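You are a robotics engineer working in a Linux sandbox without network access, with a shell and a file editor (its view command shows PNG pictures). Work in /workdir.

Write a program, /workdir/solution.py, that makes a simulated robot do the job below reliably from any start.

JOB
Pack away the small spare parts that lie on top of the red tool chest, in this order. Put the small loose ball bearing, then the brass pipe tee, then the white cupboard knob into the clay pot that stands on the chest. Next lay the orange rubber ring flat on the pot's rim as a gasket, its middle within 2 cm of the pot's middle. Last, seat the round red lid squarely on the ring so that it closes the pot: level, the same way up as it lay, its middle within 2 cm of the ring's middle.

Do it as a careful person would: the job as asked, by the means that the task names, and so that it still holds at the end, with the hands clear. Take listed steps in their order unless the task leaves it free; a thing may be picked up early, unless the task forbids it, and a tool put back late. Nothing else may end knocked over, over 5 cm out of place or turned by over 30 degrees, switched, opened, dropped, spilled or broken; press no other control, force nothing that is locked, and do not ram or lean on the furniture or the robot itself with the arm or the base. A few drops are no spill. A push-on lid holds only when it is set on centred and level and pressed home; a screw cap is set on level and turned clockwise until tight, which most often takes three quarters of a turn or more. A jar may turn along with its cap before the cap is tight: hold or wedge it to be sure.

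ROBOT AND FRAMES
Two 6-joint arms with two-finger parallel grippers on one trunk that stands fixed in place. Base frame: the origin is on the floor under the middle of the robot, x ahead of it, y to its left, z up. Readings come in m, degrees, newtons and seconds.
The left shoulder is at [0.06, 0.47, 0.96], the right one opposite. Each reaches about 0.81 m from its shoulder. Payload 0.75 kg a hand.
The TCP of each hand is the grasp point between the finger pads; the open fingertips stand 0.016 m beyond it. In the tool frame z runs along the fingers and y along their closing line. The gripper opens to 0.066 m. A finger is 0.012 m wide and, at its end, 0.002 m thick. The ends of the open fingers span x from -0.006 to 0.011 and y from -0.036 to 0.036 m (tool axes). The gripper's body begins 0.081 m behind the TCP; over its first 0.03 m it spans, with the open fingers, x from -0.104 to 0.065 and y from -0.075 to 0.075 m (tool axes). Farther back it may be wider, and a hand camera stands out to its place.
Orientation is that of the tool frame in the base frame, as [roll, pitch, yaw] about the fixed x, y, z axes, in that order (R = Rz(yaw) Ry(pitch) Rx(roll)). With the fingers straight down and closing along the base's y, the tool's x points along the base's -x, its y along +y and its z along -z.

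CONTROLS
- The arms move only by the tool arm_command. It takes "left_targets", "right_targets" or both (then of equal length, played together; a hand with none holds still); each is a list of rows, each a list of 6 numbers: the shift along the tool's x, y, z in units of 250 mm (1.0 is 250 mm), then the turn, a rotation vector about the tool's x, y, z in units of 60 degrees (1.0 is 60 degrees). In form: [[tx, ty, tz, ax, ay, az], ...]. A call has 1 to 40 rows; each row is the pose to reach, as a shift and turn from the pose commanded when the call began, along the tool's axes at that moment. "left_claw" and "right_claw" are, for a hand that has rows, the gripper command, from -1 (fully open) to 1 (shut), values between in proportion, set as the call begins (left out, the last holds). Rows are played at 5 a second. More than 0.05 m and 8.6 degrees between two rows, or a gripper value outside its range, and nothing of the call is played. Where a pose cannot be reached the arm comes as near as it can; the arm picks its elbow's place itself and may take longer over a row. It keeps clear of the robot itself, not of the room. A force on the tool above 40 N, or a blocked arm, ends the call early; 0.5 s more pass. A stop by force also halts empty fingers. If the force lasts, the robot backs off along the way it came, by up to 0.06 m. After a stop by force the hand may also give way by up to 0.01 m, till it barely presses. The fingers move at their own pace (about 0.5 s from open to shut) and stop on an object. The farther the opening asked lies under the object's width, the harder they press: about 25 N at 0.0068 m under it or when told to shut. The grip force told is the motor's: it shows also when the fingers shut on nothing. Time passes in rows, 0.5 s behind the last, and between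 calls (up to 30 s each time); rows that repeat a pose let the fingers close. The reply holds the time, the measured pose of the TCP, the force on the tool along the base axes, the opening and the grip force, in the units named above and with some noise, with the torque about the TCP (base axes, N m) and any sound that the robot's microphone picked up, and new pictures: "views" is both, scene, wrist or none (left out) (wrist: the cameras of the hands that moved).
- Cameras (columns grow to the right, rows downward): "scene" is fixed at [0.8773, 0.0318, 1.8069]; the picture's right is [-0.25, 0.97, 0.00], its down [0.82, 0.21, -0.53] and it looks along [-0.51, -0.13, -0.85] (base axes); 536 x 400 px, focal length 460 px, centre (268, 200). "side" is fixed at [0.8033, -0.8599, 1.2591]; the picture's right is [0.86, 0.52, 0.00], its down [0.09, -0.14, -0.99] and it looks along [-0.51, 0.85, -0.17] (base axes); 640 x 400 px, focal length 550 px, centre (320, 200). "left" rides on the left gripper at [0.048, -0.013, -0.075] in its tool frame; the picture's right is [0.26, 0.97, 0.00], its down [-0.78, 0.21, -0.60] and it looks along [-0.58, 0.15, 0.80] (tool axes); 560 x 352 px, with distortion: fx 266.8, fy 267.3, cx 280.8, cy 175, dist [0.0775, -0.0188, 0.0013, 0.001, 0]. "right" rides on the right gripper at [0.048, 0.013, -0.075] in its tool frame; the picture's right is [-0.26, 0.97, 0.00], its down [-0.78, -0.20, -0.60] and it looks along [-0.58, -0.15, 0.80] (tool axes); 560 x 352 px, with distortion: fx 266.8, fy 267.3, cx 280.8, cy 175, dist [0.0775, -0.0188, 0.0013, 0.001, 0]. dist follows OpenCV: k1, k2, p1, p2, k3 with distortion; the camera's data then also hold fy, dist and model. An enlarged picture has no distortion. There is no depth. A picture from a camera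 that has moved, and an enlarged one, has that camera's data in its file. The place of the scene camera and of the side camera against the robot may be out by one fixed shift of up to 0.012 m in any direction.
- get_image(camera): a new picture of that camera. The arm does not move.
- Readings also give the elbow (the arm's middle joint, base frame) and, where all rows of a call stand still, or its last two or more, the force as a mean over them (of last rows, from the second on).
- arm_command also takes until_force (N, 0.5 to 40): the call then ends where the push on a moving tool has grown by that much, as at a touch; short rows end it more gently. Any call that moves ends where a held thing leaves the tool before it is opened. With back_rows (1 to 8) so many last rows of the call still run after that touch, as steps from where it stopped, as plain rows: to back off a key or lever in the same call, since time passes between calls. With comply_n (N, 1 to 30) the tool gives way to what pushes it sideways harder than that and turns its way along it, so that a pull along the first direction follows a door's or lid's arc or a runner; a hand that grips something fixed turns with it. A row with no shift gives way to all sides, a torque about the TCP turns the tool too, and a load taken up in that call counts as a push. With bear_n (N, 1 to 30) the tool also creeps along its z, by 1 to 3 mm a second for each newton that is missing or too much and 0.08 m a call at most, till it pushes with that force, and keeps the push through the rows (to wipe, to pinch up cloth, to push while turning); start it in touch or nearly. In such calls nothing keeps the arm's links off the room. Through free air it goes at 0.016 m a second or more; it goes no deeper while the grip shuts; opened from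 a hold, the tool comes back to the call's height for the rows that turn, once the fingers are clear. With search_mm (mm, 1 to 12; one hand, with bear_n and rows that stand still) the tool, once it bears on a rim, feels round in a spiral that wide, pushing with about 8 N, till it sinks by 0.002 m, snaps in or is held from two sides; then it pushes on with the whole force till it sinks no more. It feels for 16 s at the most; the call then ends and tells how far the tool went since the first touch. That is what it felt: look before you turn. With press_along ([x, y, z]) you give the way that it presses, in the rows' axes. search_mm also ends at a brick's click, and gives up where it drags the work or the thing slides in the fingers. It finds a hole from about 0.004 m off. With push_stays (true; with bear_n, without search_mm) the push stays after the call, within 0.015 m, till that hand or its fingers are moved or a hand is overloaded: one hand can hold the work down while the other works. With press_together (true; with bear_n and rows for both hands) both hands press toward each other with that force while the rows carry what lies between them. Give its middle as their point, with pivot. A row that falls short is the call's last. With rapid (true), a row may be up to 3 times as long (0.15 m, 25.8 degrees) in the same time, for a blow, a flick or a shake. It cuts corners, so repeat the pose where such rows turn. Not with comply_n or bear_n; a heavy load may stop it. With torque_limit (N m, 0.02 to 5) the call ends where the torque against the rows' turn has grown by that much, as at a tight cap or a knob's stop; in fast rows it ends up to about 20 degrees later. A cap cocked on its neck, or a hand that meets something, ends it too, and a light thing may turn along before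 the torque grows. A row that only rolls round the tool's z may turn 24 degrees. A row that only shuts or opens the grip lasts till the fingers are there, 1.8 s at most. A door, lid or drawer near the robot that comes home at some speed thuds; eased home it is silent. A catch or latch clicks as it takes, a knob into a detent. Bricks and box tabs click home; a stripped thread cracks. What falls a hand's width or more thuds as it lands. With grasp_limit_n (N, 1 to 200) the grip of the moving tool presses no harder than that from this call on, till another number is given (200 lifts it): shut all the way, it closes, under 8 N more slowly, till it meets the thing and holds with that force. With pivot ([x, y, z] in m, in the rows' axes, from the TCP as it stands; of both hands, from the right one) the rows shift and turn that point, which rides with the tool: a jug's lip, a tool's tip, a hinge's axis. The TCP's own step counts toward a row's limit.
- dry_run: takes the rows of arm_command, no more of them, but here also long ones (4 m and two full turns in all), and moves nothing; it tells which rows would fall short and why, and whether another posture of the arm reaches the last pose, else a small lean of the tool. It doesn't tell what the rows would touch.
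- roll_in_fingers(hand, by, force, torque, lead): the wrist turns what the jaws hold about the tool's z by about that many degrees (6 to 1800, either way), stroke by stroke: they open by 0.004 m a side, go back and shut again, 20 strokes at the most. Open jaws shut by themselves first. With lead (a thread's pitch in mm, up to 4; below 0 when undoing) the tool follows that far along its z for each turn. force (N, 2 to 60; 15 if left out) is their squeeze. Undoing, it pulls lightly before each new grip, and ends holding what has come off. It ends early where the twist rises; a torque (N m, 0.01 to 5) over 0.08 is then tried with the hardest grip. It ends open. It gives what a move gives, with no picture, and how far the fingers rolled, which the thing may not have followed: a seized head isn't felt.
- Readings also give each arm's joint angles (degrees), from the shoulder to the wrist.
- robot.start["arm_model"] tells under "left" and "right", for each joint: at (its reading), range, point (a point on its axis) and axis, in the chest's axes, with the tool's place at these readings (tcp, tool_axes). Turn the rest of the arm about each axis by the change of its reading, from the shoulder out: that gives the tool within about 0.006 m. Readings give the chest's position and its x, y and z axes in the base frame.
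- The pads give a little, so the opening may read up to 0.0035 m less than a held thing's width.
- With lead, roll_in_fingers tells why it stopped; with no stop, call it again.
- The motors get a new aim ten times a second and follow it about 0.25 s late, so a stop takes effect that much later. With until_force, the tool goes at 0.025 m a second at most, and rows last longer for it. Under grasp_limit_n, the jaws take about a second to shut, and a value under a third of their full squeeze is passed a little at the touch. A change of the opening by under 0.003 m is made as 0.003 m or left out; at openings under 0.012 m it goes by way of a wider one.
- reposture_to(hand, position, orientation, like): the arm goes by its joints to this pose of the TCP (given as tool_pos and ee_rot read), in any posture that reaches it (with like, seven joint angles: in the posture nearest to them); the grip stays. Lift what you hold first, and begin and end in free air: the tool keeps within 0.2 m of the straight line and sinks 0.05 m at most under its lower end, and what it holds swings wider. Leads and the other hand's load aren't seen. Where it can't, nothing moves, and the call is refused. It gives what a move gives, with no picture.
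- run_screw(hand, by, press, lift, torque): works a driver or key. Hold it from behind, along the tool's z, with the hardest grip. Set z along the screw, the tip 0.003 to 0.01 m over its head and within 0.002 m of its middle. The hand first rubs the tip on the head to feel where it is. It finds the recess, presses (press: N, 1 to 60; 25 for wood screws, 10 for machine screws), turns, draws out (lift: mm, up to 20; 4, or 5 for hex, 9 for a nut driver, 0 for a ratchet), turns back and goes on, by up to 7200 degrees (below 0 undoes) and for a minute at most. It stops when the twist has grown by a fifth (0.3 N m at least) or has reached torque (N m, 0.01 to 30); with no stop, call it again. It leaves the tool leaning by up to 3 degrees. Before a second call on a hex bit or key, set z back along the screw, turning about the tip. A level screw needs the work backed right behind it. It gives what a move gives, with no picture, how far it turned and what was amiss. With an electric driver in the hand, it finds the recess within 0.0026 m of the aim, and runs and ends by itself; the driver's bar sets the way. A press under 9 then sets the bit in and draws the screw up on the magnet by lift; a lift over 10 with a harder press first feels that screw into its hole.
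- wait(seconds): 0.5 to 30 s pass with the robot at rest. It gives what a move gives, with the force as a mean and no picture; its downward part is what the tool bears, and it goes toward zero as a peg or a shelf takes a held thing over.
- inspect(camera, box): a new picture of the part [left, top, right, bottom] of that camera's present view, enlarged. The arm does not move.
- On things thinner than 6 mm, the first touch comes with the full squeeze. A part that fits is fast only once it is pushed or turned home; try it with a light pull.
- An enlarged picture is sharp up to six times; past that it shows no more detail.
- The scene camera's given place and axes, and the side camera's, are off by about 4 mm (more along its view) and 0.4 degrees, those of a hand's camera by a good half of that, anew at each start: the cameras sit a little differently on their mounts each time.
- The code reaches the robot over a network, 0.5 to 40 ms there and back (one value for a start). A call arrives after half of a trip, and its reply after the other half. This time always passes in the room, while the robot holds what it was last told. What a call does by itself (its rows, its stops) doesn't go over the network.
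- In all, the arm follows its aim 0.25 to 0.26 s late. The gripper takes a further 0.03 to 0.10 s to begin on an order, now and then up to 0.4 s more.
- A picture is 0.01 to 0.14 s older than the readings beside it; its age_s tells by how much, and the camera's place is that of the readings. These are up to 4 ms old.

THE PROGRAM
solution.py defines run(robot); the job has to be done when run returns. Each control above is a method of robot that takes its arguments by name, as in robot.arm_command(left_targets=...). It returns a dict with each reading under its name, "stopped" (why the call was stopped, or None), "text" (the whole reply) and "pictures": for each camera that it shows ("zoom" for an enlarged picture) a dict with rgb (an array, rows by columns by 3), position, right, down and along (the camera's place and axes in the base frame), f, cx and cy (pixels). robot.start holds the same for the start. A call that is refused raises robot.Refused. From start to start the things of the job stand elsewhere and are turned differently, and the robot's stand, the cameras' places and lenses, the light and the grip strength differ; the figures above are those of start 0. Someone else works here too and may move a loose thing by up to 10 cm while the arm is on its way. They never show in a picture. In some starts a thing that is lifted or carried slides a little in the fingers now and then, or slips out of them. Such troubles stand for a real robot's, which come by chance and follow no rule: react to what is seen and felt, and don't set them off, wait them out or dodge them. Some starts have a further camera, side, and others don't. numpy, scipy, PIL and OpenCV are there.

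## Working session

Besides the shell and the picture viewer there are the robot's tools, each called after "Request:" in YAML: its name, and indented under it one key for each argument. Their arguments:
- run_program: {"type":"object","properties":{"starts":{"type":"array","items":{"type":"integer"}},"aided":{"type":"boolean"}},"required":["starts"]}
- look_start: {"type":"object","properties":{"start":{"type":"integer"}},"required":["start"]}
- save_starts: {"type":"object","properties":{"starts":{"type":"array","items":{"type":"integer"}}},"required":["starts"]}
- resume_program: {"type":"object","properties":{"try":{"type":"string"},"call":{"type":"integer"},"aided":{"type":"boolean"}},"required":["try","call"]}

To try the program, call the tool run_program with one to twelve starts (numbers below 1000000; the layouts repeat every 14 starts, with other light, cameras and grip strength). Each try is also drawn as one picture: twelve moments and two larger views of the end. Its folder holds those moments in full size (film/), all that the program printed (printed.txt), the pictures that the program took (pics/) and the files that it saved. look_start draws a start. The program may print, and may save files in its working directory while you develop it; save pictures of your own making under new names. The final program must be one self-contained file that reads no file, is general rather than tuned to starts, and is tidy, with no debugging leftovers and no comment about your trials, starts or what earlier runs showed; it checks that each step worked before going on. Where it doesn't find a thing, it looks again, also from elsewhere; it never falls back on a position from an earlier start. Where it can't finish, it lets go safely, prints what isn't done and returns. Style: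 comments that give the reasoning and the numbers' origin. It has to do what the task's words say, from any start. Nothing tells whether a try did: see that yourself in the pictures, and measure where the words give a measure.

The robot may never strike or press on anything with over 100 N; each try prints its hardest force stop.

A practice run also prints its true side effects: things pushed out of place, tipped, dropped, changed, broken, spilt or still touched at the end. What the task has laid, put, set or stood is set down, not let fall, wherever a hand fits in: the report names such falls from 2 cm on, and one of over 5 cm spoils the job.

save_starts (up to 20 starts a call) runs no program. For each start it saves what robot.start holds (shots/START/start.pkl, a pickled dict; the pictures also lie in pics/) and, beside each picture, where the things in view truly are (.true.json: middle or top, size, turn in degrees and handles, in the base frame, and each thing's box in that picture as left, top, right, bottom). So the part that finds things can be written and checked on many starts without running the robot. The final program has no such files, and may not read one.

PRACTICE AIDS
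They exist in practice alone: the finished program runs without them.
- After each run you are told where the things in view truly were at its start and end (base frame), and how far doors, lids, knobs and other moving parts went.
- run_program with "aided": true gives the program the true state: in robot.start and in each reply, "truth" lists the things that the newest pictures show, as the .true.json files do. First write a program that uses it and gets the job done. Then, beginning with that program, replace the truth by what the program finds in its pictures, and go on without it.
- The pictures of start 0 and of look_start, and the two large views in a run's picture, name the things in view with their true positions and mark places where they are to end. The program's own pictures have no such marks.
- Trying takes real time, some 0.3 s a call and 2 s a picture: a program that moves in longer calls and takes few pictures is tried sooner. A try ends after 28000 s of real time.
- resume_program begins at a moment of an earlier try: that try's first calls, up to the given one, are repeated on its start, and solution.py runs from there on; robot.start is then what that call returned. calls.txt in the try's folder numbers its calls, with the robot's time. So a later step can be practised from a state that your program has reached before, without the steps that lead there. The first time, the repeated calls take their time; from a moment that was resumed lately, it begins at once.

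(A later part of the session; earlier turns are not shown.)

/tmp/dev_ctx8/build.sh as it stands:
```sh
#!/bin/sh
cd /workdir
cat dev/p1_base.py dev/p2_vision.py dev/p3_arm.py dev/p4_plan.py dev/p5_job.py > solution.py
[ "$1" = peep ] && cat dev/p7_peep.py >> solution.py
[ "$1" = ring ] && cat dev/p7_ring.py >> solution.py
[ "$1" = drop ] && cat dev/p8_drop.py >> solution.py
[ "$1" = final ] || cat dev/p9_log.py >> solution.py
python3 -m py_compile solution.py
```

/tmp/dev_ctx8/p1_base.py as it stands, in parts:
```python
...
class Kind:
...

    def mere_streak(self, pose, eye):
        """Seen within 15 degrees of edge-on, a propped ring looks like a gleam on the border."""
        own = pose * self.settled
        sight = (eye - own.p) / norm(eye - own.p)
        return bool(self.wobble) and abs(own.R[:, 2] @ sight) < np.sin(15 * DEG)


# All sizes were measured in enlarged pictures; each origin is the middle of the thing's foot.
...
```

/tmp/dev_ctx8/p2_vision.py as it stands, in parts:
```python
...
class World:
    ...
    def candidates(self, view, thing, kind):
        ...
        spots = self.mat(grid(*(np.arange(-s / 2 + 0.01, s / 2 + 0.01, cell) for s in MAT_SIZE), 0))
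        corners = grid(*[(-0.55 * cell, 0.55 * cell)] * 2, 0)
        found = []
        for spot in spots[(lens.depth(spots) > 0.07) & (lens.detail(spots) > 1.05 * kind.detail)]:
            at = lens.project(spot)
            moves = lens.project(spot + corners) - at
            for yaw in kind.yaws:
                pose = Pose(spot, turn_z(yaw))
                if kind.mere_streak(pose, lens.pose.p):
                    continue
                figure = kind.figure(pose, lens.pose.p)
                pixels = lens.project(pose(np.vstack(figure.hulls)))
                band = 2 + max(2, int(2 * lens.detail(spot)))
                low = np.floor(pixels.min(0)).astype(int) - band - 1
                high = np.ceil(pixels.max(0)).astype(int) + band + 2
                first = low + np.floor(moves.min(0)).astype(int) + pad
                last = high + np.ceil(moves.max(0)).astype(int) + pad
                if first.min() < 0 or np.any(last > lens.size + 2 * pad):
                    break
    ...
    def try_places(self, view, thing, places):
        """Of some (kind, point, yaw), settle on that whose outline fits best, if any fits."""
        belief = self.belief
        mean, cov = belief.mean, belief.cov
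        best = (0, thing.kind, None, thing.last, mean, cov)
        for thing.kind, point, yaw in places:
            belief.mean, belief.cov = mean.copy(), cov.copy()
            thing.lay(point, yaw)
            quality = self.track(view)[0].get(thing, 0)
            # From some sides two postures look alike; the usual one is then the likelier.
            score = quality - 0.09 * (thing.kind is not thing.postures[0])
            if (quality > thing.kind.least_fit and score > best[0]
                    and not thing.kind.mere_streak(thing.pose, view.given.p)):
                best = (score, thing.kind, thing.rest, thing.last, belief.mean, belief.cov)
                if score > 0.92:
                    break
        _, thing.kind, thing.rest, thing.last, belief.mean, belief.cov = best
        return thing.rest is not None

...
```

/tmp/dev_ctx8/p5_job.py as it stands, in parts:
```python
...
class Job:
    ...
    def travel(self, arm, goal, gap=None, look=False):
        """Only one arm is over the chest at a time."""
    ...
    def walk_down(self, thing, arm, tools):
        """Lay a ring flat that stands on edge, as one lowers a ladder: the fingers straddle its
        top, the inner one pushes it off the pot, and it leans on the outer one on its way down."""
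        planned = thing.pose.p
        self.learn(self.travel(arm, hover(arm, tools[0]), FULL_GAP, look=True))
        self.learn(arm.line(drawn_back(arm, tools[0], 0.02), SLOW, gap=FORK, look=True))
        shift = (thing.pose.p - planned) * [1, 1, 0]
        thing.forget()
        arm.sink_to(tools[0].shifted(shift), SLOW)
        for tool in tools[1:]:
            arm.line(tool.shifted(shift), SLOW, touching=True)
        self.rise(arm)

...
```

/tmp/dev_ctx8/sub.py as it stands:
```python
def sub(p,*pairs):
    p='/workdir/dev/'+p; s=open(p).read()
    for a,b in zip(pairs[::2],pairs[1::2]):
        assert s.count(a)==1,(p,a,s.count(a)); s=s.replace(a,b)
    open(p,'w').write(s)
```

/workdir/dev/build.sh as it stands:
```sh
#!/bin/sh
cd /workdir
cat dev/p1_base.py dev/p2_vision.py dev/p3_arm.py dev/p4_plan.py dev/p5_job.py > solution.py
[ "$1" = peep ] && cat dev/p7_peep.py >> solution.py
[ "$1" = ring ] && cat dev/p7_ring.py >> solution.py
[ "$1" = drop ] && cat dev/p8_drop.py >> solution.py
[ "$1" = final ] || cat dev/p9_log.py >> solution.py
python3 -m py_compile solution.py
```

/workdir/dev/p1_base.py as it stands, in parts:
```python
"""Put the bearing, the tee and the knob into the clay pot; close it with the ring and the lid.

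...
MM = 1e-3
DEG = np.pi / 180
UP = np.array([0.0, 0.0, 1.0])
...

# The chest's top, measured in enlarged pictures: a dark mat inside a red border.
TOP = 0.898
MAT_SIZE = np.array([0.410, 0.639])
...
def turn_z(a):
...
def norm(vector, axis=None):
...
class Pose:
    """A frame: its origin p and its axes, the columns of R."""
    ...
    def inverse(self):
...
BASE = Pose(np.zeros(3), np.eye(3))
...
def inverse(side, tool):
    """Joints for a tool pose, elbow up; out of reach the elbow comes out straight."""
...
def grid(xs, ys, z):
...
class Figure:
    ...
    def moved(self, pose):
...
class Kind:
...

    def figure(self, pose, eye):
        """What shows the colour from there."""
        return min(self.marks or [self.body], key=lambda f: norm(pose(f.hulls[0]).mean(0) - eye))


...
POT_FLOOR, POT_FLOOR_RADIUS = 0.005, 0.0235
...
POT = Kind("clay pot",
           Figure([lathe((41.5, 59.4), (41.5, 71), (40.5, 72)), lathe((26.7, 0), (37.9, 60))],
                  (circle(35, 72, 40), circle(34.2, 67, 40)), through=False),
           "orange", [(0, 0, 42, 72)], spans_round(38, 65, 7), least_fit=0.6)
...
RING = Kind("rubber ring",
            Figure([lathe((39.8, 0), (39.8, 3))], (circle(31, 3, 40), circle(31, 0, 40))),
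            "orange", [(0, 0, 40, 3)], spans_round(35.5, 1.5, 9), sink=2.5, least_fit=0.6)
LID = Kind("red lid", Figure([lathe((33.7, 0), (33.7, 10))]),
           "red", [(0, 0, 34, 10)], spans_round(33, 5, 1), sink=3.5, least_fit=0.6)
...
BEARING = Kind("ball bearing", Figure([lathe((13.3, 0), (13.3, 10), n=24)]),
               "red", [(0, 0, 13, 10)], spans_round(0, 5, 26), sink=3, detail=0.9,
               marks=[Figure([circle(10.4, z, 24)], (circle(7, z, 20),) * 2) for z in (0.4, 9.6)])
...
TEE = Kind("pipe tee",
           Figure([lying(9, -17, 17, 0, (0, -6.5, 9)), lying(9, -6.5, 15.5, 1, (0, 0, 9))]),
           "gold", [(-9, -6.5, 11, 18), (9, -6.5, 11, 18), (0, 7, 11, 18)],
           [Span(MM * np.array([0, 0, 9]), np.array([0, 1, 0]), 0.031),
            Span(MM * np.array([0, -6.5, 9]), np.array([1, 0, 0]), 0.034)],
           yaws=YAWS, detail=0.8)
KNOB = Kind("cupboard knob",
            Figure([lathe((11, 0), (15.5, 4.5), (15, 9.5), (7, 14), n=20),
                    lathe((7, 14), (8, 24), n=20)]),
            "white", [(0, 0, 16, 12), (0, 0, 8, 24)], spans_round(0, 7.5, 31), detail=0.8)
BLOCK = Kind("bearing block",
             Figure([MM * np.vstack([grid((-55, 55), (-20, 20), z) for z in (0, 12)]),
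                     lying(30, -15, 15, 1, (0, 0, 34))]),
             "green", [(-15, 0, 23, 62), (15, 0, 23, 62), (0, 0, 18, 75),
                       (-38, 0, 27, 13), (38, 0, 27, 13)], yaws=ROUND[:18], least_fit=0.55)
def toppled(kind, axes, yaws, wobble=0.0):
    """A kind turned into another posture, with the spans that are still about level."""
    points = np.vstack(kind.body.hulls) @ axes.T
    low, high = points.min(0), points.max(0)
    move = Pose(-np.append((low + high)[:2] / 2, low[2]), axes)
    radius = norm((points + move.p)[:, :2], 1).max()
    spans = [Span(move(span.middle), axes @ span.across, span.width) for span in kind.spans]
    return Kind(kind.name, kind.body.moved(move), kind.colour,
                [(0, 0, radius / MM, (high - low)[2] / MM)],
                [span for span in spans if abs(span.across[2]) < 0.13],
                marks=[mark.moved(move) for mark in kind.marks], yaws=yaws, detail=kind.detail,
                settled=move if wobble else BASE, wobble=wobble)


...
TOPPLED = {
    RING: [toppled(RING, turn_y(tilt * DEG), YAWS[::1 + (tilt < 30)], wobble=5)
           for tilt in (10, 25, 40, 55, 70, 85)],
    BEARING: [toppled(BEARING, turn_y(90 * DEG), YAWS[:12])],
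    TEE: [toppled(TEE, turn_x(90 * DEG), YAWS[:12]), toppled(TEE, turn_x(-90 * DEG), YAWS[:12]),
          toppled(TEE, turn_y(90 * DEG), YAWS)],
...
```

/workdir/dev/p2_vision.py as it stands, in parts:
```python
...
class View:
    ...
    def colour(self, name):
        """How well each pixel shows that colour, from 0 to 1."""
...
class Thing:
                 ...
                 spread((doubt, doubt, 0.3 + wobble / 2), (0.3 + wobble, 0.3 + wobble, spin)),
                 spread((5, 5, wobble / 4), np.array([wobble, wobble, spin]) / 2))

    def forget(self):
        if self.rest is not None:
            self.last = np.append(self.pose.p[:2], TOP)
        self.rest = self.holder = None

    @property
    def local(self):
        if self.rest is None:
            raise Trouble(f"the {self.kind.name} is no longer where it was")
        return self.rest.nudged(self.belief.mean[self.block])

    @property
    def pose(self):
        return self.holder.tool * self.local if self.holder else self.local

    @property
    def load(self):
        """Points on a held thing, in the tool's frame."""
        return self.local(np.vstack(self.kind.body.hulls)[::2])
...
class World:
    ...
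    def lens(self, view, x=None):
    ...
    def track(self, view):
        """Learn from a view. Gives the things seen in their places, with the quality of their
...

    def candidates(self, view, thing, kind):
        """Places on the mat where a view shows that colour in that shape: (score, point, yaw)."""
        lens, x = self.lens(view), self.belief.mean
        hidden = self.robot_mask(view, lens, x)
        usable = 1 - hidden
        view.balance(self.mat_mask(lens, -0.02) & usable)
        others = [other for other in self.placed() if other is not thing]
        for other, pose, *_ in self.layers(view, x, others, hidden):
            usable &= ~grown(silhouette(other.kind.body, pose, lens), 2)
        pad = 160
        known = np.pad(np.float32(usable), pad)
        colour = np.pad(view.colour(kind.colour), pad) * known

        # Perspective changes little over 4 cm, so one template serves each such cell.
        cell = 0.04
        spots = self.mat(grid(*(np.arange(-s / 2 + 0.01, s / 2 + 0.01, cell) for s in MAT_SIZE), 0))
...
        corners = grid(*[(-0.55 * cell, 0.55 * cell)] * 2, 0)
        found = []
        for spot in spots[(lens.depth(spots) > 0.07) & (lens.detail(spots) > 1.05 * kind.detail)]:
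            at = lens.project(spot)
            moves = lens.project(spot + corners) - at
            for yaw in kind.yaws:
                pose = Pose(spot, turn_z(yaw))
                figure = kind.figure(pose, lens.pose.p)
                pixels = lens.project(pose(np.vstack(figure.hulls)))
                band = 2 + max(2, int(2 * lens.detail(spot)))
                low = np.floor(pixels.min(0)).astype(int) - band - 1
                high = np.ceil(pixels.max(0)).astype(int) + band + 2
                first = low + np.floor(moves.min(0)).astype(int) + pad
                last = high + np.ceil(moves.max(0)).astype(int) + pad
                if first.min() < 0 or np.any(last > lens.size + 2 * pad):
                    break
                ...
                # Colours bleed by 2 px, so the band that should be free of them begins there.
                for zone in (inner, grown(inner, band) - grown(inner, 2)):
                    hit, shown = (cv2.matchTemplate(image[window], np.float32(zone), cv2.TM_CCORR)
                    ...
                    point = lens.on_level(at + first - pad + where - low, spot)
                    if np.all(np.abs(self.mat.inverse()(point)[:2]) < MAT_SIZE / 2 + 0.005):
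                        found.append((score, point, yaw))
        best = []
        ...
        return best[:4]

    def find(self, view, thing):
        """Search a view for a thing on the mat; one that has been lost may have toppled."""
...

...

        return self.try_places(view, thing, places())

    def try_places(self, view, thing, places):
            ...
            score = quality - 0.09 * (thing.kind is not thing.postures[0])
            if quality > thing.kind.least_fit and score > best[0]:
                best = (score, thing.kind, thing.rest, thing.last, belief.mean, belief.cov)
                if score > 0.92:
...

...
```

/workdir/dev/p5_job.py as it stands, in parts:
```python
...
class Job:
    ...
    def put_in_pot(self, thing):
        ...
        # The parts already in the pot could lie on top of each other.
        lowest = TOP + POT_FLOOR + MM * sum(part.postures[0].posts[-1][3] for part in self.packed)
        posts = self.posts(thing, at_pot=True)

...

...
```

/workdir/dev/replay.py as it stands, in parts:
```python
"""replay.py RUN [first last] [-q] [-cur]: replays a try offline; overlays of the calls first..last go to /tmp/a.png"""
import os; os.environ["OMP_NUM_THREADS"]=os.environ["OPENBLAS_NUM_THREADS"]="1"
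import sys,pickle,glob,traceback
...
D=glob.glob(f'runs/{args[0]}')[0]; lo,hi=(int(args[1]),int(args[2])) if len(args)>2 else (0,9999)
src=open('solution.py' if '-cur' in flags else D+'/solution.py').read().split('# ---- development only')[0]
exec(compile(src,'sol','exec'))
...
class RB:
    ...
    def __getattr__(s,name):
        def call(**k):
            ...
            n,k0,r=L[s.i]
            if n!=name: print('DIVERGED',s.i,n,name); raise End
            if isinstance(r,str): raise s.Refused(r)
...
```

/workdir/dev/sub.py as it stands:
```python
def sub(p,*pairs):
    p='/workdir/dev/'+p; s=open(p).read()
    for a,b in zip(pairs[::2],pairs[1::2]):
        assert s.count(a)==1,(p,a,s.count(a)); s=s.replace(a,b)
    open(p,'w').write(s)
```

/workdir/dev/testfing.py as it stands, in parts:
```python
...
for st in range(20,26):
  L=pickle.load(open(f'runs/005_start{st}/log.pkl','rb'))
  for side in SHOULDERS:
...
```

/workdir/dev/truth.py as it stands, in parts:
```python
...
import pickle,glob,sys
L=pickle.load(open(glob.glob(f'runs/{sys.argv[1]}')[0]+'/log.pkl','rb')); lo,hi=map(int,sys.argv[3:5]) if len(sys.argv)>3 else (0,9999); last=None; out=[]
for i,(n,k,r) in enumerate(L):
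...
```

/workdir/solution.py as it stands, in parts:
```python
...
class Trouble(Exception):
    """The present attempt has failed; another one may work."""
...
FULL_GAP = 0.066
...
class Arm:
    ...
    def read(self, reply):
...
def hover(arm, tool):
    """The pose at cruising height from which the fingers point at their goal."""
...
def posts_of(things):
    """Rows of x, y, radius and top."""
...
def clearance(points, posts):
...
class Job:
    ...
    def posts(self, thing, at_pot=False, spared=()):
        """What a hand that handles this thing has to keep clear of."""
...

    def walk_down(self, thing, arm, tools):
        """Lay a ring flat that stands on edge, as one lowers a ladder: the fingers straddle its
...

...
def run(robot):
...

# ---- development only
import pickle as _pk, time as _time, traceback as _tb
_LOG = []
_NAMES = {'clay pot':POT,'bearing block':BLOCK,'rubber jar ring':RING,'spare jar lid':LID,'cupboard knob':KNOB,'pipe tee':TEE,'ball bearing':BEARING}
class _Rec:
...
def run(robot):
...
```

```bash
cd /workdir && cp -r dev /tmp/dev_ctx8 && python3 - <<'E'
import sys; sys.path.insert(0,'dev')
from sub import sub
sub('p1_base.py','''
    def mere_streak(self, pose, eye):
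        """Seen within 15 degrees of edge-on, a propped ring looks like a gleam on the border."""
        own = pose * self.settled
        sight = (eye - own.p) / norm(eye - own.p)
        return bool(self.wobble) and abs(own.R[:, 2] @ sight) < np.sin(15 * DEG)
''','')
sub('p2_vision.py','''                if kind.mere_streak(pose, lens.pose.p):
                    continue
''','')
sub('p2_vision.py','''            if (quality > thing.kind.least_fit and score > best[0]
                    and not thing.kind.mere_streak(thing.pose, view.given.p)):
''','''            if quality > thing.kind.least_fit and score > best[0]:
''')
sub('p2_vision.py','''        corners = grid(*[(-0.55 * cell, 0.55 * cell)] * 2, 0)
''','''        if kind.wobble:
            # A ring stays tilted only within its radius of a prop of about half its height.
            # Elsewhere such a shape is a gleam on the border.
            _, _, radius, height = kind.posts[0]
            props = posts_of(others)
            props = props[props[:, 3] > TOP + 0.4 * MM * height]
            spots = spots[np.any(norm(spots[:, None, :2] - props[:, :2], 2)
                                 < props[:, 2] + MM * radius + 0.5 * cell, 1)]
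        corners = grid(*[(-0.55 * cell, 0.55 * cell)] * 2, 0)
''')
E
dev/build.sh ring
cat > dev/testwalk.py <<'E'
"""testwalk.py RUN: replays a try; at each walk, finds the ring anew in the hand's views with the present vision code"""
import os; os.environ["OMP_NUM_THREADS"]=os.environ["OPENBLAS_NUM_THREADS"]="1"
import sys,pickle,glob,traceback,copy,time
D=glob.glob(f'runs/{sys.argv[1]}')[0]
src=open(D+'/solution.py').read().split('# ---- development only')[0]
exec(compile(src,'sol','exec'))
new=open('solution.py').read()
import ast
tree=ast.parse(new); W=[c for c in tree.body if getattr(c,'name','')=='World'][0]
NEW={}
for f in W.body:
    if getattr(f,'name','') in ('candidates','try_places','find'):
        ns={}; exec(compile(ast.Module([f],[]),'new','exec'),globals(),ns); NEW[f.name]=ns[f.name]
L=pickle.load(open(D+'/log.pkl','rb'))
def dec(r):
    r=dict(r); r['pictures']={n:dict(p,rgb=cv2.imdecode(p['rgb'],1)) for n,p in r['pictures'].items()}; return r
class End(BaseException): pass
hi=int(sys.argv[2]) if len(sys.argv)>2 else 9999
class RB:
    class Refused(Exception): pass
    def __init__(s): s.start=dec(L[0][2]); s.i=0; s.r=s.start
    def __getattr__(s,name):
        def call(**k):
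            s.i+=1
            if s.i>=len(L) or s.i>hi: raise End
            n,k0,r=L[s.i]
            if n!=name: print('DIVERGED',s.i,n,name); raise End
            if isinstance(r,str): raise s.Refused(r)
            s.r=dec(r); return s.r
        return call
rb=RB()
def describe(job):
    t=job.ring
    if t.rest is None: return 'none'
    own=t.pose*t.kind.settled; d=(own.p-job.pot.pose.p)[:2]; n=own.R[:,2]*np.sign(own.R[2,2])
    return f'({d[0]*1e3:.0f} {d[1]*1e3:.0f}) dir{np.degrees(np.arctan2(n[1],n[0])):.0f} t{np.degrees(np.arccos(n[2])):.0f}'
def truth():
    T={}
    for _,_,r in L[:rb.i+1]:
        if isinstance(r,dict): T.update({t['name']:t for t in r.get('truth',[])})
    t=T['rubber jar ring']; d=np.array(t['centre'])-T['clay pot']['centre']
    return f"({d[0]*1e3:.0f} {d[1]*1e3:.0f}) t{min(t['tilt'],180-t['tilt'])}"
_learn=Job.learn
def learn(job,view):
    walking=sys._getframe(1).f_code.co_name=='walk_down'
    if walking:
        t,b=job.ring,job.world.belief
        before=describe(job); keep=(t.kind,t.rest,t.last,t.slack,b.mean.copy(),b.cov.copy())
        old={k:getattr(World,k) for k in NEW}
        for k in NEW: setattr(World,k,NEW[k])
        t0=time.process_time(); t.forget(); job.world.find(view,t); again=describe(job)
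        q=job.world.track(view)[0].get(t,0) if t.rest else 0
        for k in old: setattr(World,k,old[k])
        t.kind,t.rest,t.last,t.slack,b.mean,b.cov=keep
    seen=_learn(job,view)
    if walking: print(f'{D[5:]} {rb.i} true {truth()} | before {before} | tracked q{seen.get(job.ring,0):.2f} {describe(job)} | anew q{q:.2f} {again} {time.process_time()-t0:.0f}s',flush=True)
    return seen
Job.learn=learn
_print=print
import builtins
def print(*a,**k):
    if 'true' in str(a[0]) or 'DIV' in str(a[0]): _print(*a,**k)
try: run(rb)
except End: pass
except Exception: traceback.print_exc(limit=-3)
E
(timeout 560 python3 dev/testwalk.py 026_start320 76 > /tmp/w1.txt 2>&1 &
 (for r in 026_start319 023_start308 023_start310 023_start311; do timeout 180 python3 dev/testwalk.py $r; done) > /tmp/w2.txt 2>&1 & sleep 565); cat /tmp/w1.txt /tmp/w2.txt
```

```text
026_start320 20 true (33 41) t70 | before (32 40) dir53 t72 | tracked q0.97 (32 39) dir53 t70 | anew q0.97 (33 39) dir53 t70 7s
026_start320 21 true (33 41) t70 | before (32 39) dir53 t70 | tracked q0.94 (32 39) dir53 t70 | anew q0.95 (34 39) dir53 t69 8s
026_start320 41 true (17 51) t73 | before (16 51) dir-62 t71 | tracked q0.56 (19 49) dir-102 t89 | anew q0.93 (18 49) dir82 t73 7s
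026_start320 42 true (17 51) t73 | before (19 49) dir-102 t89 | tracked q0.59 (18 50) dir78 t86 | anew q0.95 (38 49) dir81 t78 6s
026_start320 49 true (17 51) t73 | before (16 50) dir-62 t71 | tracked q0.56 (19 50) dir79 t88 | anew q0.93 (18 49) dir82 t73 8s
026_start320 50 true (17 51) t73 | before (19 50) dir79 t88 | tracked q0.66 (24 55) dir81 t77 | anew q0.91 (20 50) dir82 t73 7s
026_start320 57 true (17 51) t73 | before (16 50) dir-62 t71 | tracked q0.58 (19 50) dir78 t89 | anew q0.94 (19 52) dir82 t73 9s
026_start320 58 true (17 51) t73 | before (19 50) dir78 t89 | tracked q0.58 (19 50) dir78 t87 | anew q0.87 (20 50) dir82 t73 7s
026_start320 65 true (17 51) t73 | before (16 50) dir-62 t71 | tracked q0.00 (16 50) dir-62 t71 | anew q0.92 (18 49) dir82 t73 10s
026_start320 66 true (17 51) t73 | before (16 50) dir-62 t71 | tracked q0.00 (16 50) dir-62 t71 | anew q0.90 (20 50) dir82 t73 8s
026_start320 73 true (19 49) t72 | before (17 48) dir55 t72 | tracked q0.94 (18 48) dir54 t72 | anew q0.93 (19 48) dir54 t72 10s
026_start320 74 true (19 49) t72 | before (18 48) dir54 t72 | tracked q0.94 (18 48) dir54 t72 | anew q0.94 (19 48) dir54 t72 9s
026_start319 52 true (12 -46) t80 | before (10 -49) dir-93 t80 | tracked q0.94 (12 -47) dir-92 t80 | anew q0.95 (17 -44) dir-92 t80 6s
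026_start319 53 true (12 -46) t80 | before (12 -47) dir-92 t80 | tracked q0.95 (12 -47) dir-91 t80 | anew q0.95 (18 -44) dir-92 t80 6s
023_start308 22 true (12 48) t75 | before (12 47) dir76 t77 | tracked q0.77 (21 46) dir74 t78 | anew q0.86 (12 48) dir73 t78 5s
023_start308 23 true (12 48) t75 | before (21 46) dir74 t78 | tracked q0.74 (22 44) dir73 t77 | anew q0.95 (12 46) dir75 t75 4s
023_start310 51 true (16 36) t90 | before (16 38) dir-119 t90 | tracked q0.66 (16 41) dir62 t87 | anew q0.90 (20 38) dir62 t87 11s
023_start310 52 true (16 36) t90 | before (16 41) dir62 t87 | tracked q0.90 (15 41) dir62 t87 | anew q0.82 (19 36) dir-119 t90 6s
023_start310 75 true (6 64) t89 | before (-1 65) dir74 t85 | tracked q0.67 (2 66) dir78 t89 | anew q0.00 none 6s
023_start310 76 true (6 64) t89 | before (2 66) dir78 t89 | tracked q0.71 (7 65) dir77 t89 | anew q0.00 none 7s
023_start311 35 true (-19 36) t90 | before (-21 37) dir-65 t89 | tracked q0.71 (-20 37) dir-66 t90 | anew q0.00 none 8s
023_start311 36 true (-19 36) t90 | before (-20 37) dir-66 t90 | tracked q0.79 (-20 37) dir-67 t90 | anew q0.72 (-11 40) dir-69 t89 7s
```

```bash
cd /workdir && python3 - <<'E'
import sys; sys.path.insert(0,'dev')
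from sub import sub
sub('p5_job.py','''        self.learn(self.travel(arm, hover(arm, tools[0]), FULL_GAP, look=True))
''','''        view = self.travel(arm, hover(arm, tools[0]), FULL_GAP, look=True)
        # From one side a tilted ring looks like its mirror image; that fits only its lower half
        # from above.
        if self.learn(view).get(thing, 0) < 0.65:
            thing.forget()
            self.find(view, thing)
            raise Trouble("it does not stand as it seemed from afar")
''')
sub('p5_job.py','''        # From one side a tilted ring looks like its mirror image; that fits only its lower half
        # from above.
''','''        # From one side a tilted ring looks like its mirror image, but not from above as well.
''')
E
dev/build.sh ring && awk 'length>100' solution.py | head -5
```

```text
        rng = np.random.default_rng(len(_DROPS) + int(abs(arm.robot.start['right_tool_pos'][0]) * 1e4 + abs(arm.robot.start['left_tool_pos'][0]) * 1e5))
    print(f'walk at call {len(globals().get("_LOG", []))}: tilt {np.degrees(np.arccos(own.R[2, 2])):.0f} r {norm((own.p - job.pot.pose.p)[:2]) * 1e3:.0f}')
_NAMES = {'clay pot':POT,'bearing block':BLOCK,'rubber jar ring':RING,'spare jar lid':LID,'cupboard knob':KNOB,'pipe tee':TEE,'ball bearing':BEARING}
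        c = dict(r); c['pictures'] = {n: dict(p, rgb=cv2.imencode('.png', p['rgb'])[1]) for n, p in r.get('pictures', {}).items()}
        _pk.dump(_LOG, open('log.pkl', 'wb')); print('calls', len(_LOG), 'real', round(_time.time() - t0), 'cpu', round(_time.process_time()))
```

Request:
run_program:
  starts: [320,321,322,323]
  aided: true

```text
start 320: the program ran to its end; ended at 288 s after 127 calls; force stops 1, the hardest at 40 N; side effects: none; picture: runs/027_start320/film.png
truly, at the start (base frame, m): ball bearing middle [0.311, 0.011, 0.903], turned -130.0 degrees; clay pot middle [0.394, 0.135, 0.934], turned 98.0 degrees; pipe tee middle [0.488, 0.027, 0.907], turned -124.0 degrees; cupboard knob middle [0.381, 0.025, 0.91], turned -160.0 degrees; rubber jar ring middle [0.636, 0.211, 0.899], turned -73.0 degrees; spare jar lid middle [0.5, 0.191, 0.903], turned 10.0 degrees; tool chest spanners drawer middle [0.453, 0.12, 0.817], slid to 0.0 (shut 0.0, open 0.304); bearing block middle [0.469, -0.12, 0.935], turned -98.0 degrees
truly, at the end (base frame, m): ball bearing middle [0.311, 0.011, 0.903], turned -130.0 degrees; clay pot middle [0.394, 0.137, 0.934], turned 100.0 degrees; pipe tee middle [0.488, 0.027, 0.907], turned -124.0 degrees; cupboard knob middle [0.381, 0.025, 0.91], turned -160.0 degrees; rubber jar ring middle [0.394, 0.138, 0.971], turned 72.0 degrees; spare jar lid middle [0.499, 0.19, 0.903], turned 10.0 degrees
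truly, parts that move: tool chest spanners drawer slides from 0 (shut) to 304 (open) mm: 0 at the start, 0 to 0 on the way, 0 at the end; tool chest sockets drawer slides from 0 (shut) to 304 (open) mm: 0 at the start, 0 to 0 on the way, 0 at the end; tool chest drivers drawer slides from 0 (shut) to 304 (open) mm: 0 at the start, 0 to 0 on the way, 0 at the end; tool chest pliers drawer slides from 0 (shut) to 304 (open) mm: 0 at the start, 0 to 0 on the way, 0 at the end
rubber ring: test drop 59
walk at call 20: tilt 75 r 51
rubber ring: it lies otherwise than the grip was planned for
walk at call 30: tilt 73 r 50
rubber ring: test drop 58
rubber ring: test drop 56
walk at call 67: tilt 90 r 48
walk at call 75: tilt 90 r 48
walk at call 83: tilt 90 r 48
rubber ring: it does not stand as it seemed from afar
walk at call 85: tilt 74 r 49
rubber ring: test drop 54
The three parts are in the pot, and ring and lid close it.
calls 128 real 633 cpu 83

start 321: the program ran to its end; ended at 593 s after 122 calls; force stops 0; side effects: rubber jar ring was dropped, not set down; picture: runs/027_start321/film.png
truly, at the start (base frame, m): ball bearing middle [0.458, -0.024, 0.903], turned 13.0 degrees; clay pot middle [0.427, 0.072, 0.934], turned 9.0 degrees; pipe tee middle [0.452, -0.082, 0.907], turned 169.0 degrees; cupboard knob middle [0.344, 0.098, 0.91], turned -123.0 degrees; rubber jar ring middle [0.484, 0.331, 0.899], turned 34.0 degrees; spare jar lid middle [0.332, 0.274, 0.903], turned -15.0 degrees; tool chest spanners drawer middle [0.453, 0.07, 0.817], slid to 0.0 (shut 0.0, open 0.304); bearing block middle [0.39, -0.139, 0.935], turned -98.0 degrees
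truly, at the end (base frame, m): ball bearing middle [0.458, -0.024, 0.903], turned 13.0 degrees; clay pot middle [0.427, 0.072, 0.934], turned 9.0 degrees; pipe tee middle [0.452, -0.082, 0.907], turned 169.0 degrees; cupboard knob middle [0.344, 0.098, 0.91], turned -123.0 degrees; rubber jar ring middle [0.393, 0.165, 0.899], turned 71.0 degrees; spare jar lid middle [0.332, 0.274, 0.903], turned -15.0 degrees
truly, parts that move: tool chest spanners drawer slides from 0 (shut) to 304 (open) mm: 0 at the start, 0 to 0 on the way, 0 at the end; tool chest sockets drawer slides from 0 (shut) to 304 (open) mm: 0 at the start, 0 to 0 on the way, 0 at the end; tool chest drivers drawer slides from 0 (shut) to 304 (open) mm: 0 at the start, 0 to 0 on the way, 0 at the end
rubber ring: test drop 60
rubber ring: test drop 59
rubber ring: it is not seen where it was
rubber ring: it is not seen where it was
rubber ring: it is not seen where it was
rubber ring: it is not seen where it was
rubber ring: it is not seen where it was
rubber ring: it is not seen where it was
rubber ring: it is not seen where it was
rubber ring: it is not seen where it was
rubber ring: it is not seen where it was
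rubber ring: it is not seen where it was
rubber ring: it lies otherwise than the grip was planned for
rubber ring: it lies otherwise than the grip was planned for
walk at call 85: tilt 77 r 45
rubber ring: it is not seen where it was
rubber ring: it is not seen where it was
rubber ring: it is not seen where it was
rubber ring: it is not seen where it was
rubber ring: it is not seen where it was
rubber ring: it is not seen where it was
rubber ring: it is not seen where it was
rubber ring: it is not seen where it was
rubber ring: it is not seen where it was
Stopping: the rubber ring could not be put in its place.
Not in place: rubber ring
calls 123 real 1362 cpu 353

start 322: the program ran to its end; ended at 280 s after 121 calls; force stops 0; side effects: none; picture: runs/027_start322/film.png
truly, at the start (base frame, m): ball bearing middle [0.389, -0.045, 0.903], turned 64.0 degrees; clay pot middle [0.487, 0.092, 0.934], turned -60.0 degrees; pipe tee middle [0.454, -0.007, 0.907], turned -172.0 degrees; cupboard knob middle [0.314, 0.015, 0.91], turned 145.0 degrees; rubber jar ring middle [0.588, 0.208, 0.899], turned 11.0 degrees; spare jar lid middle [0.331, 0.094, 0.903], turned 25.0 degrees; tool chest spanners drawer middle [0.453, 0.07, 0.817], slid to 0.0 (shut 0.0, open 0.304); bearing block middle [0.417, -0.17, 0.935], turned -98.0 degrees
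truly, at the end (base frame, m): ball bearing middle [0.389, -0.045, 0.903], turned 64.0 degrees; clay pot middle [0.487, 0.101, 0.934], turned -64.0 degrees; pipe tee middle [0.454, -0.007, 0.907], turned -172.0 degrees; cupboard knob middle [0.314, 0.015, 0.91], turned 145.0 degrees; rubber jar ring middle [0.488, 0.103, 0.971], turned 84.0 degrees; spare jar lid middle [0.331, 0.094, 0.903], turned 25.0 degrees
truly, parts that move: tool chest spanners drawer slides from 0 (shut) to 304 (open) mm: 0 at the start, 0 to 0 on the way, 0 at the end; tool chest sockets drawer slides from 0 (shut) to 304 (open) mm: 0 at the start, 0 to 0 on the way, 0 at the end; tool chest drivers drawer slides from 0 (shut) to 304 (open) mm: 0 at the start, 0 to 0 on the way, 0 at the end
rubber ring: test drop 55
walk at call 23: tilt 77 r 45
rubber ring: test drop 61
rubber ring: it is not seen where it was
rubber ring: it is not seen where it was
rubber ring: it lies otherwise than the grip was planned for
rubber ring: it lies otherwise than the grip was planned for
walk at call 55: tilt 80 r 45
rubber ring: test drop 55
rubber ring: test drop 61
walk at call 90: tilt 90 r 48
The three parts are in the pot, and ring and lid close it.
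calls 122 real 628 cpu 80

start 323: the program ran to its end; ended at 385 s after 127 calls; force stops 0; side effects: none; picture: runs/027_start323/film.png
truly, at the start (base frame, m): ball bearing middle [0.365, -0.046, 0.903], turned 14.0 degrees; clay pot middle [0.535, 0.045, 0.934], turned -26.0 degrees; pipe tee middle [0.541, -0.047, 0.907], turned -142.0 degrees; cupboard knob middle [0.369, 0.006, 0.91], turned -5.0 degrees; rubber jar ring middle [0.628, 0.202, 0.899], turned -37.0 degrees; spare jar lid middle [0.383, 0.162, 0.903], turned -146.0 degrees; bearing block middle [0.538, -0.22, 0.935], turned -98.0 degrees; tool chest spanners drawer middle [0.503, 0.02, 0.817], slid to 0.0 (shut 0.0, open 0.304)
truly, at the end (base frame, m): ball bearing middle [0.365, -0.046, 0.903], turned 14.0 degrees; clay pot middle [0.542, 0.056, 0.934], turned 4.0 degrees; pipe tee middle [0.541, -0.047, 0.907], turned -142.0 degrees; cupboard knob middle [0.369, 0.006, 0.91], turned -5.0 degrees; rubber jar ring middle [0.541, 0.056, 0.971], turned 55.0 degrees; spare jar lid middle [0.383, 0.162, 0.903], turned -146.0 degrees
truly, parts that move: tool chest spanners drawer slides from 0 (shut) to 304 (open) mm: 0 at the start, 0 to 0 on the way, 0 at the end
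rubber ring: test drop 60
rubber ring: it lies otherwise than the grip was planned for
walk at call 24: tilt 89 r 41
rubber ring: test drop 55
walk at call 46: tilt 74 r 54
rubber ring: it lies otherwise than the grip was planned for
rubber ring: test drop 57
rubber ring: test drop 60
The three parts are in the pot, and ring and lid close it.
calls 128 real 928 cpu 207
```

```bash
cd /workdir && python3 dev/truth.py 027_start321 "jar ring"; timeout 550 python3 dev/replay.py 027_start321 36 48 | cut -c1-170
```

```text
0:(484 331 1) y34 t0 | 12:(483 333 2) y38 t0 | 13:(480 334 12) y38 t1 | 14:(480 334 33) y38 t1 | 15:(443 132 97) y6 t1 | 16:(441 174 1) y-32 t180 | 25:(441 172 2) y-31 t180 | 26:(440 173 11) y-31 t179 | 27:(440 174 93) y-30 t179 | 28:(413 128 96) y-42 t178 | 29:(410 117 40) y-3 t102 | 88:(401 125 40) y13 t89 | 89:(393 165 1) y71 t0
rubber ring: test drop 60
rubber ring: test drop 59
  36 view scene blk+0.81 tee?1.00 ?-0.27 knob+1.00 
  36 view scene blk+0.79 tee?1.00 ?-0.26 knob+1.00 
  36 view scene blk+0.76 tee?1.00 ??0.14 knob+1.00 
rubber ring: it is not seen where it was
  37 view scene blk+0.95 pot+0.91 lid+1.00 
  37 view scene blk+0.95 ?+0.84 pot+0.91 lid+1.00 
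  37 view scene blk+0.95 ??0.18 pot+0.91 lid+1.00 
  37 view scene blk+0.95 pot+0.91 ??0.15 lid+1.00 
  37 view scene blk+0.95 pot+0.91 ??0.11 lid+1.00 
  37 view scene blk+0.95 pot+0.91 lid+1.00 
  37 view scene blk+0.95 pot+0.91 ??0.20 lid+1.00 
38 right 40 rows tip (311.1 -159.6 119.1) tilt 4 gap 66.0 F [-12.0, -11.1, -6.7] None(5.9 -37.3) 
39 right 6 rows tip (312.7 -158.9 120.1) tilt 4 gap 66.0 F [-7.4, -8.0, -4.0] None(7.5 -36.6) 
  39 view right ?-0.02 blk+0.86 tee+1.00 
  40 view scene blk+0.73 tee?0.00 ?-0.26 
  40 view scene blk+0.73 tee?0.00 ??0.15 
  40 view scene blk+0.72 tee?0.00 ??0.38 
rubber ring: it is not seen where it was
  41 view scene blk+0.95 pot+0.90 lid+1.00 
  41 view scene blk+0.95 ?-0.18 pot+0.90 lid+1.00 
  41 view scene blk+0.95 pot+0.90 ??0.38 lid+1.00 
  41 view scene blk+0.95 ?+0.78 pot+0.88 lid+1.00 
  41 view scene blk+0.95 pot+0.90 ??0.12 lid+1.00 
  41 view scene blk+0.95 pot+0.90 ??0.75 lid+1.00 
  41 view scene blk+0.95 pot+0.90 ??0.17 lid+1.00 
42 right 40 rows tip (285.9 -177.8 121.8) tilt 12 gap 66.0 F [8.7, 13.1, 4.3] None(-17.5 -37.5) 
43 right 4 rows tip (285.7 -177.6 121.5) tilt 12 gap 66.0 F [8.4, 13.9, 3.0] None(-17.7 -37.2) 
  43 view right ?-0.11 
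  43 view right ??0.00 
  44 view scene blk+0.79 ??0.40 
  44 view scene blk+0.78 ??0.23 
  44 view scene blk+0.82 ??0.19 
rubber ring: it is not seen where it was
  45 view scene blk+0.95 pot+0.91 lid+1.00 
  45 view scene blk+0.95 pot+0.91 ??0.14 lid+1.00 
  45 view scene blk+0.95 ?+0.95 pot+0.91 lid+1.00 
  45 view scene blk+0.95 pot+0.91 ?-0.30 lid+1.00 
  45 view scene blk+0.95 pot+0.91 ??0.00 lid+1.00 
  45 view scene blk+0.95 pot+0.91 ??0.09 lid+1.00 
  45 view scene blk+0.95 pot+0.91 ??0.12 lid+1.00 
46 right 40 rows tip (310.9 -104.8 117.6) tilt 4 gap 66.0 F [-11.2, -15.8, -8.3] None(7.3 31.1) 
47 right 6 rows tip (312.8 -101.5 117.0) tilt 4 gap 66.0 F [-11.8, -15.9, -7.4] None(9.2 34.4) 
  47 view right ?-0.03 blk+0.93 tee+1.00 brg+1.00 
  47 view right blk+0.93 tee+1.00 ?-0.10 brg+1.00 
  47 view right blk+0.93 tee+1.00 brg+1.00 ??0.16 
  47 view right blk+0.93 tee+1.00 brg+1.00 ??0.07 
  47 view right blk+0.93 tee+1.00 brg+1.00 ??0.10 
  48 view scene blk+0.73 ?-0.11 
  48 view scene blk+0.71 ??0.23 
  48 view scene blk+0.74 ??0.20 
  48 view scene blk+0.75 ??0.07 
  48 view scene blk+0.73 ?-0.04 
rubber ring: it is not seen where it was
```

View /tmp/a.png

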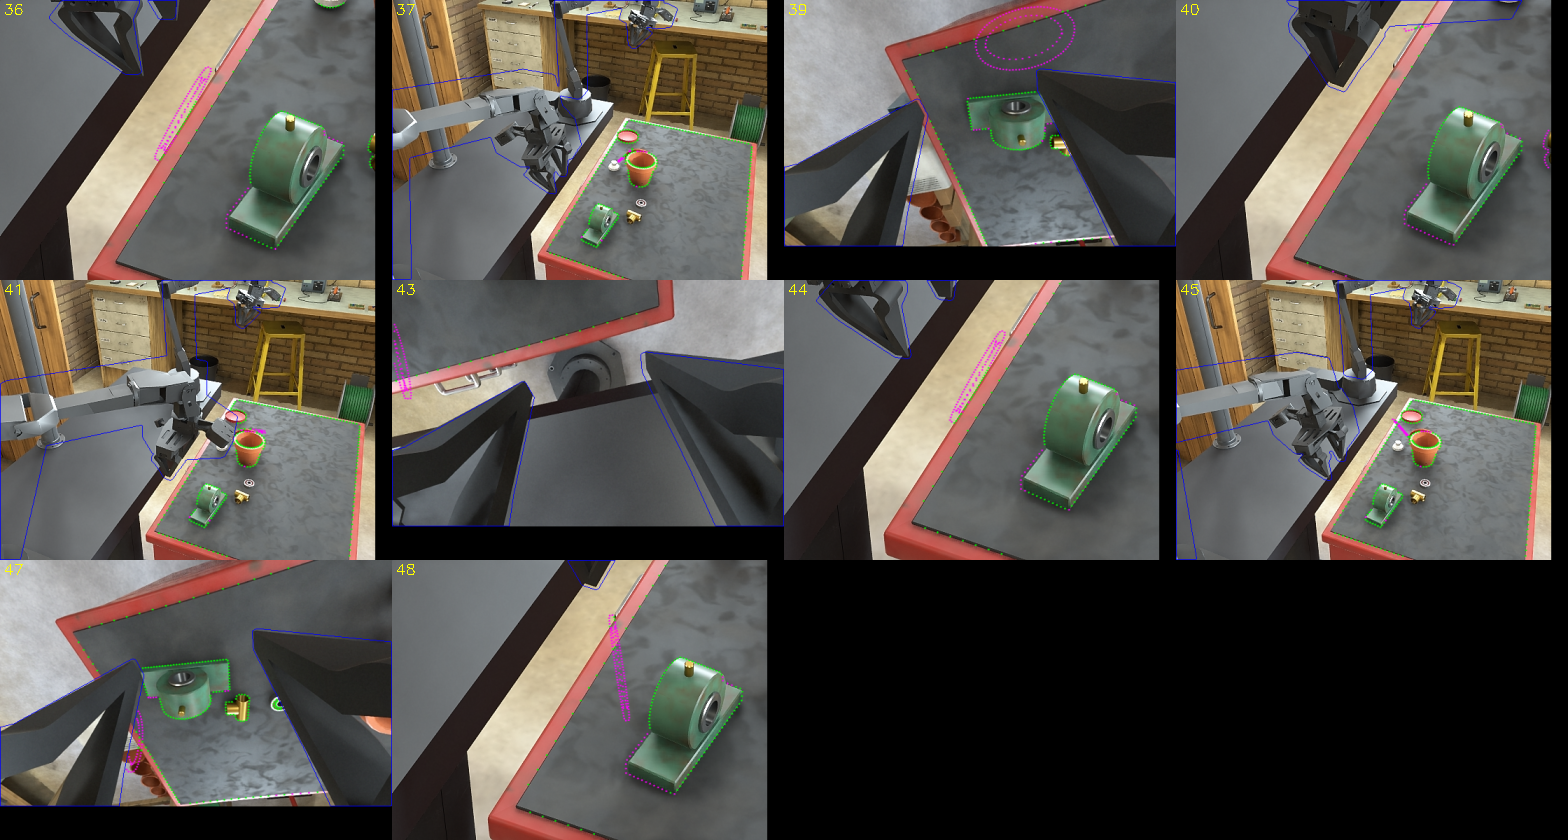

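```bash
cd /workdir && python3 - <<'E'
import sys; sys.path.insert(0,'dev')
from sub import sub
sub('p2_vision.py','''        if kind.wobble:
            # A ring stays tilted only within its radius of a prop of about half its height.
            # Elsewhere such a shape is a gleam on the border.
            _, _, radius, height = kind.posts[0]
            props = posts_of(others)
            props = props[props[:, 3] > TOP + 0.4 * MM * height]
            spots = spots[np.any(norm(spots[:, None, :2] - props[:, :2], 2)
                                 < props[:, 2] + MM * radius + 0.5 * cell, 1)]
''','')
sub('p2_vision.py','''        colour = np.pad(view.colour(kind.colour), pad) * known

''','''        colour = np.pad(view.colour(kind.colour), pad) * known
        props = posts_of(other for other in others if other.kind.height > 0.4 * kind.height)

        def stays(point, yaw, margin):
            """A ring stays tilted only with its high side on a thing of about half its height."""
            high_side = point - 0.03 * turn_z(yaw)[:, 0]
            return not kind.wobble or clearance(high_side[None] - UP, props) < margin

''')
sub('p2_vision.py','''            for yaw in kind.yaws:
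                pose = Pose(spot, turn_z(yaw))
''','''            for yaw in (yaw for yaw in kind.yaws if stays(spot, yaw, cell)):
                pose = Pose(spot, turn_z(yaw))
''')
sub('p2_vision.py','''                    if np.all(np.abs(self.mat.inverse()(point)[:2]) < MAT_SIZE / 2 + 0.005):
''','''                    on_mat = np.all(np.abs(self.mat.inverse()(point)[:2]) < MAT_SIZE / 2 + 0.005)
                    if on_mat and stays(point, yaw, 0.02):
''')
sub('p1_base.py','''    def figure(self, pose, eye):
''','''    @property
    def height(self):
        return MM * max(top for *_, top in self.posts)

    def figure(self, pose, eye):
''')
sub('p1_base.py','''    return Kind(kind.name, kind.body.moved(move), kind.colour,
''','''    # From afar some odd posture fits any streak, so these count in detailed pictures alone.
    return Kind(kind.name, kind.body.moved(move), kind.colour,
''')
sub('p1_base.py','''                marks=[mark.moved(move) for mark in kind.marks], yaws=yaws, detail=kind.detail,
                settled=move if wobble else BASE, wobble=wobble)''','''                marks=[mark.moved(move) for mark in kind.marks], yaws=yaws,
                detail=max(kind.detail, 0.8), settled=move if wobble else BASE, wobble=wobble)''')
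sub('p5_job.py','''TOP + POT_FLOOR + MM * sum(part.postures[0].posts[-1][3] for part in self.packed)''','''TOP + POT_FLOOR + sum(part.postures[0].height for part in self.packed)''')
E
dev/build.sh ring && python3 - <<'E'
src=open('/workdir/solution.py').read().split('# test of the recovery')[0]
exec(src)
print([ (k.name,k.height,k.posts[-1][3]) for k in (BEARING,TEE,KNOB,POT,LID,BLOCK)])
for k in TOPPLED[RING]:
    P=np.vstack(k.body.hulls); print(round(k.height*1e3), (P[P[:,2].argmax()]*1e3).round())
print(max(map(len,src.split('\n'))))
E
```

```text
[('ball bearing', 0.01, 10), ('pipe tee', 0.018000000000000002, 18), ('cupboard knob', 0.024, 24), ('clay pot', 0.07200000000000001, 72), ('red lid', 0.01, 10), ('bearing block', 0.075, 13)]
17 [-39.   0.  17.]
36 [-35.   0.  36.]
53 [-30.   0.  53.]
67 [-22.   0.  67.]
76 [-12.   0.  76.]
80 [-2.  0. 80.]
100
```

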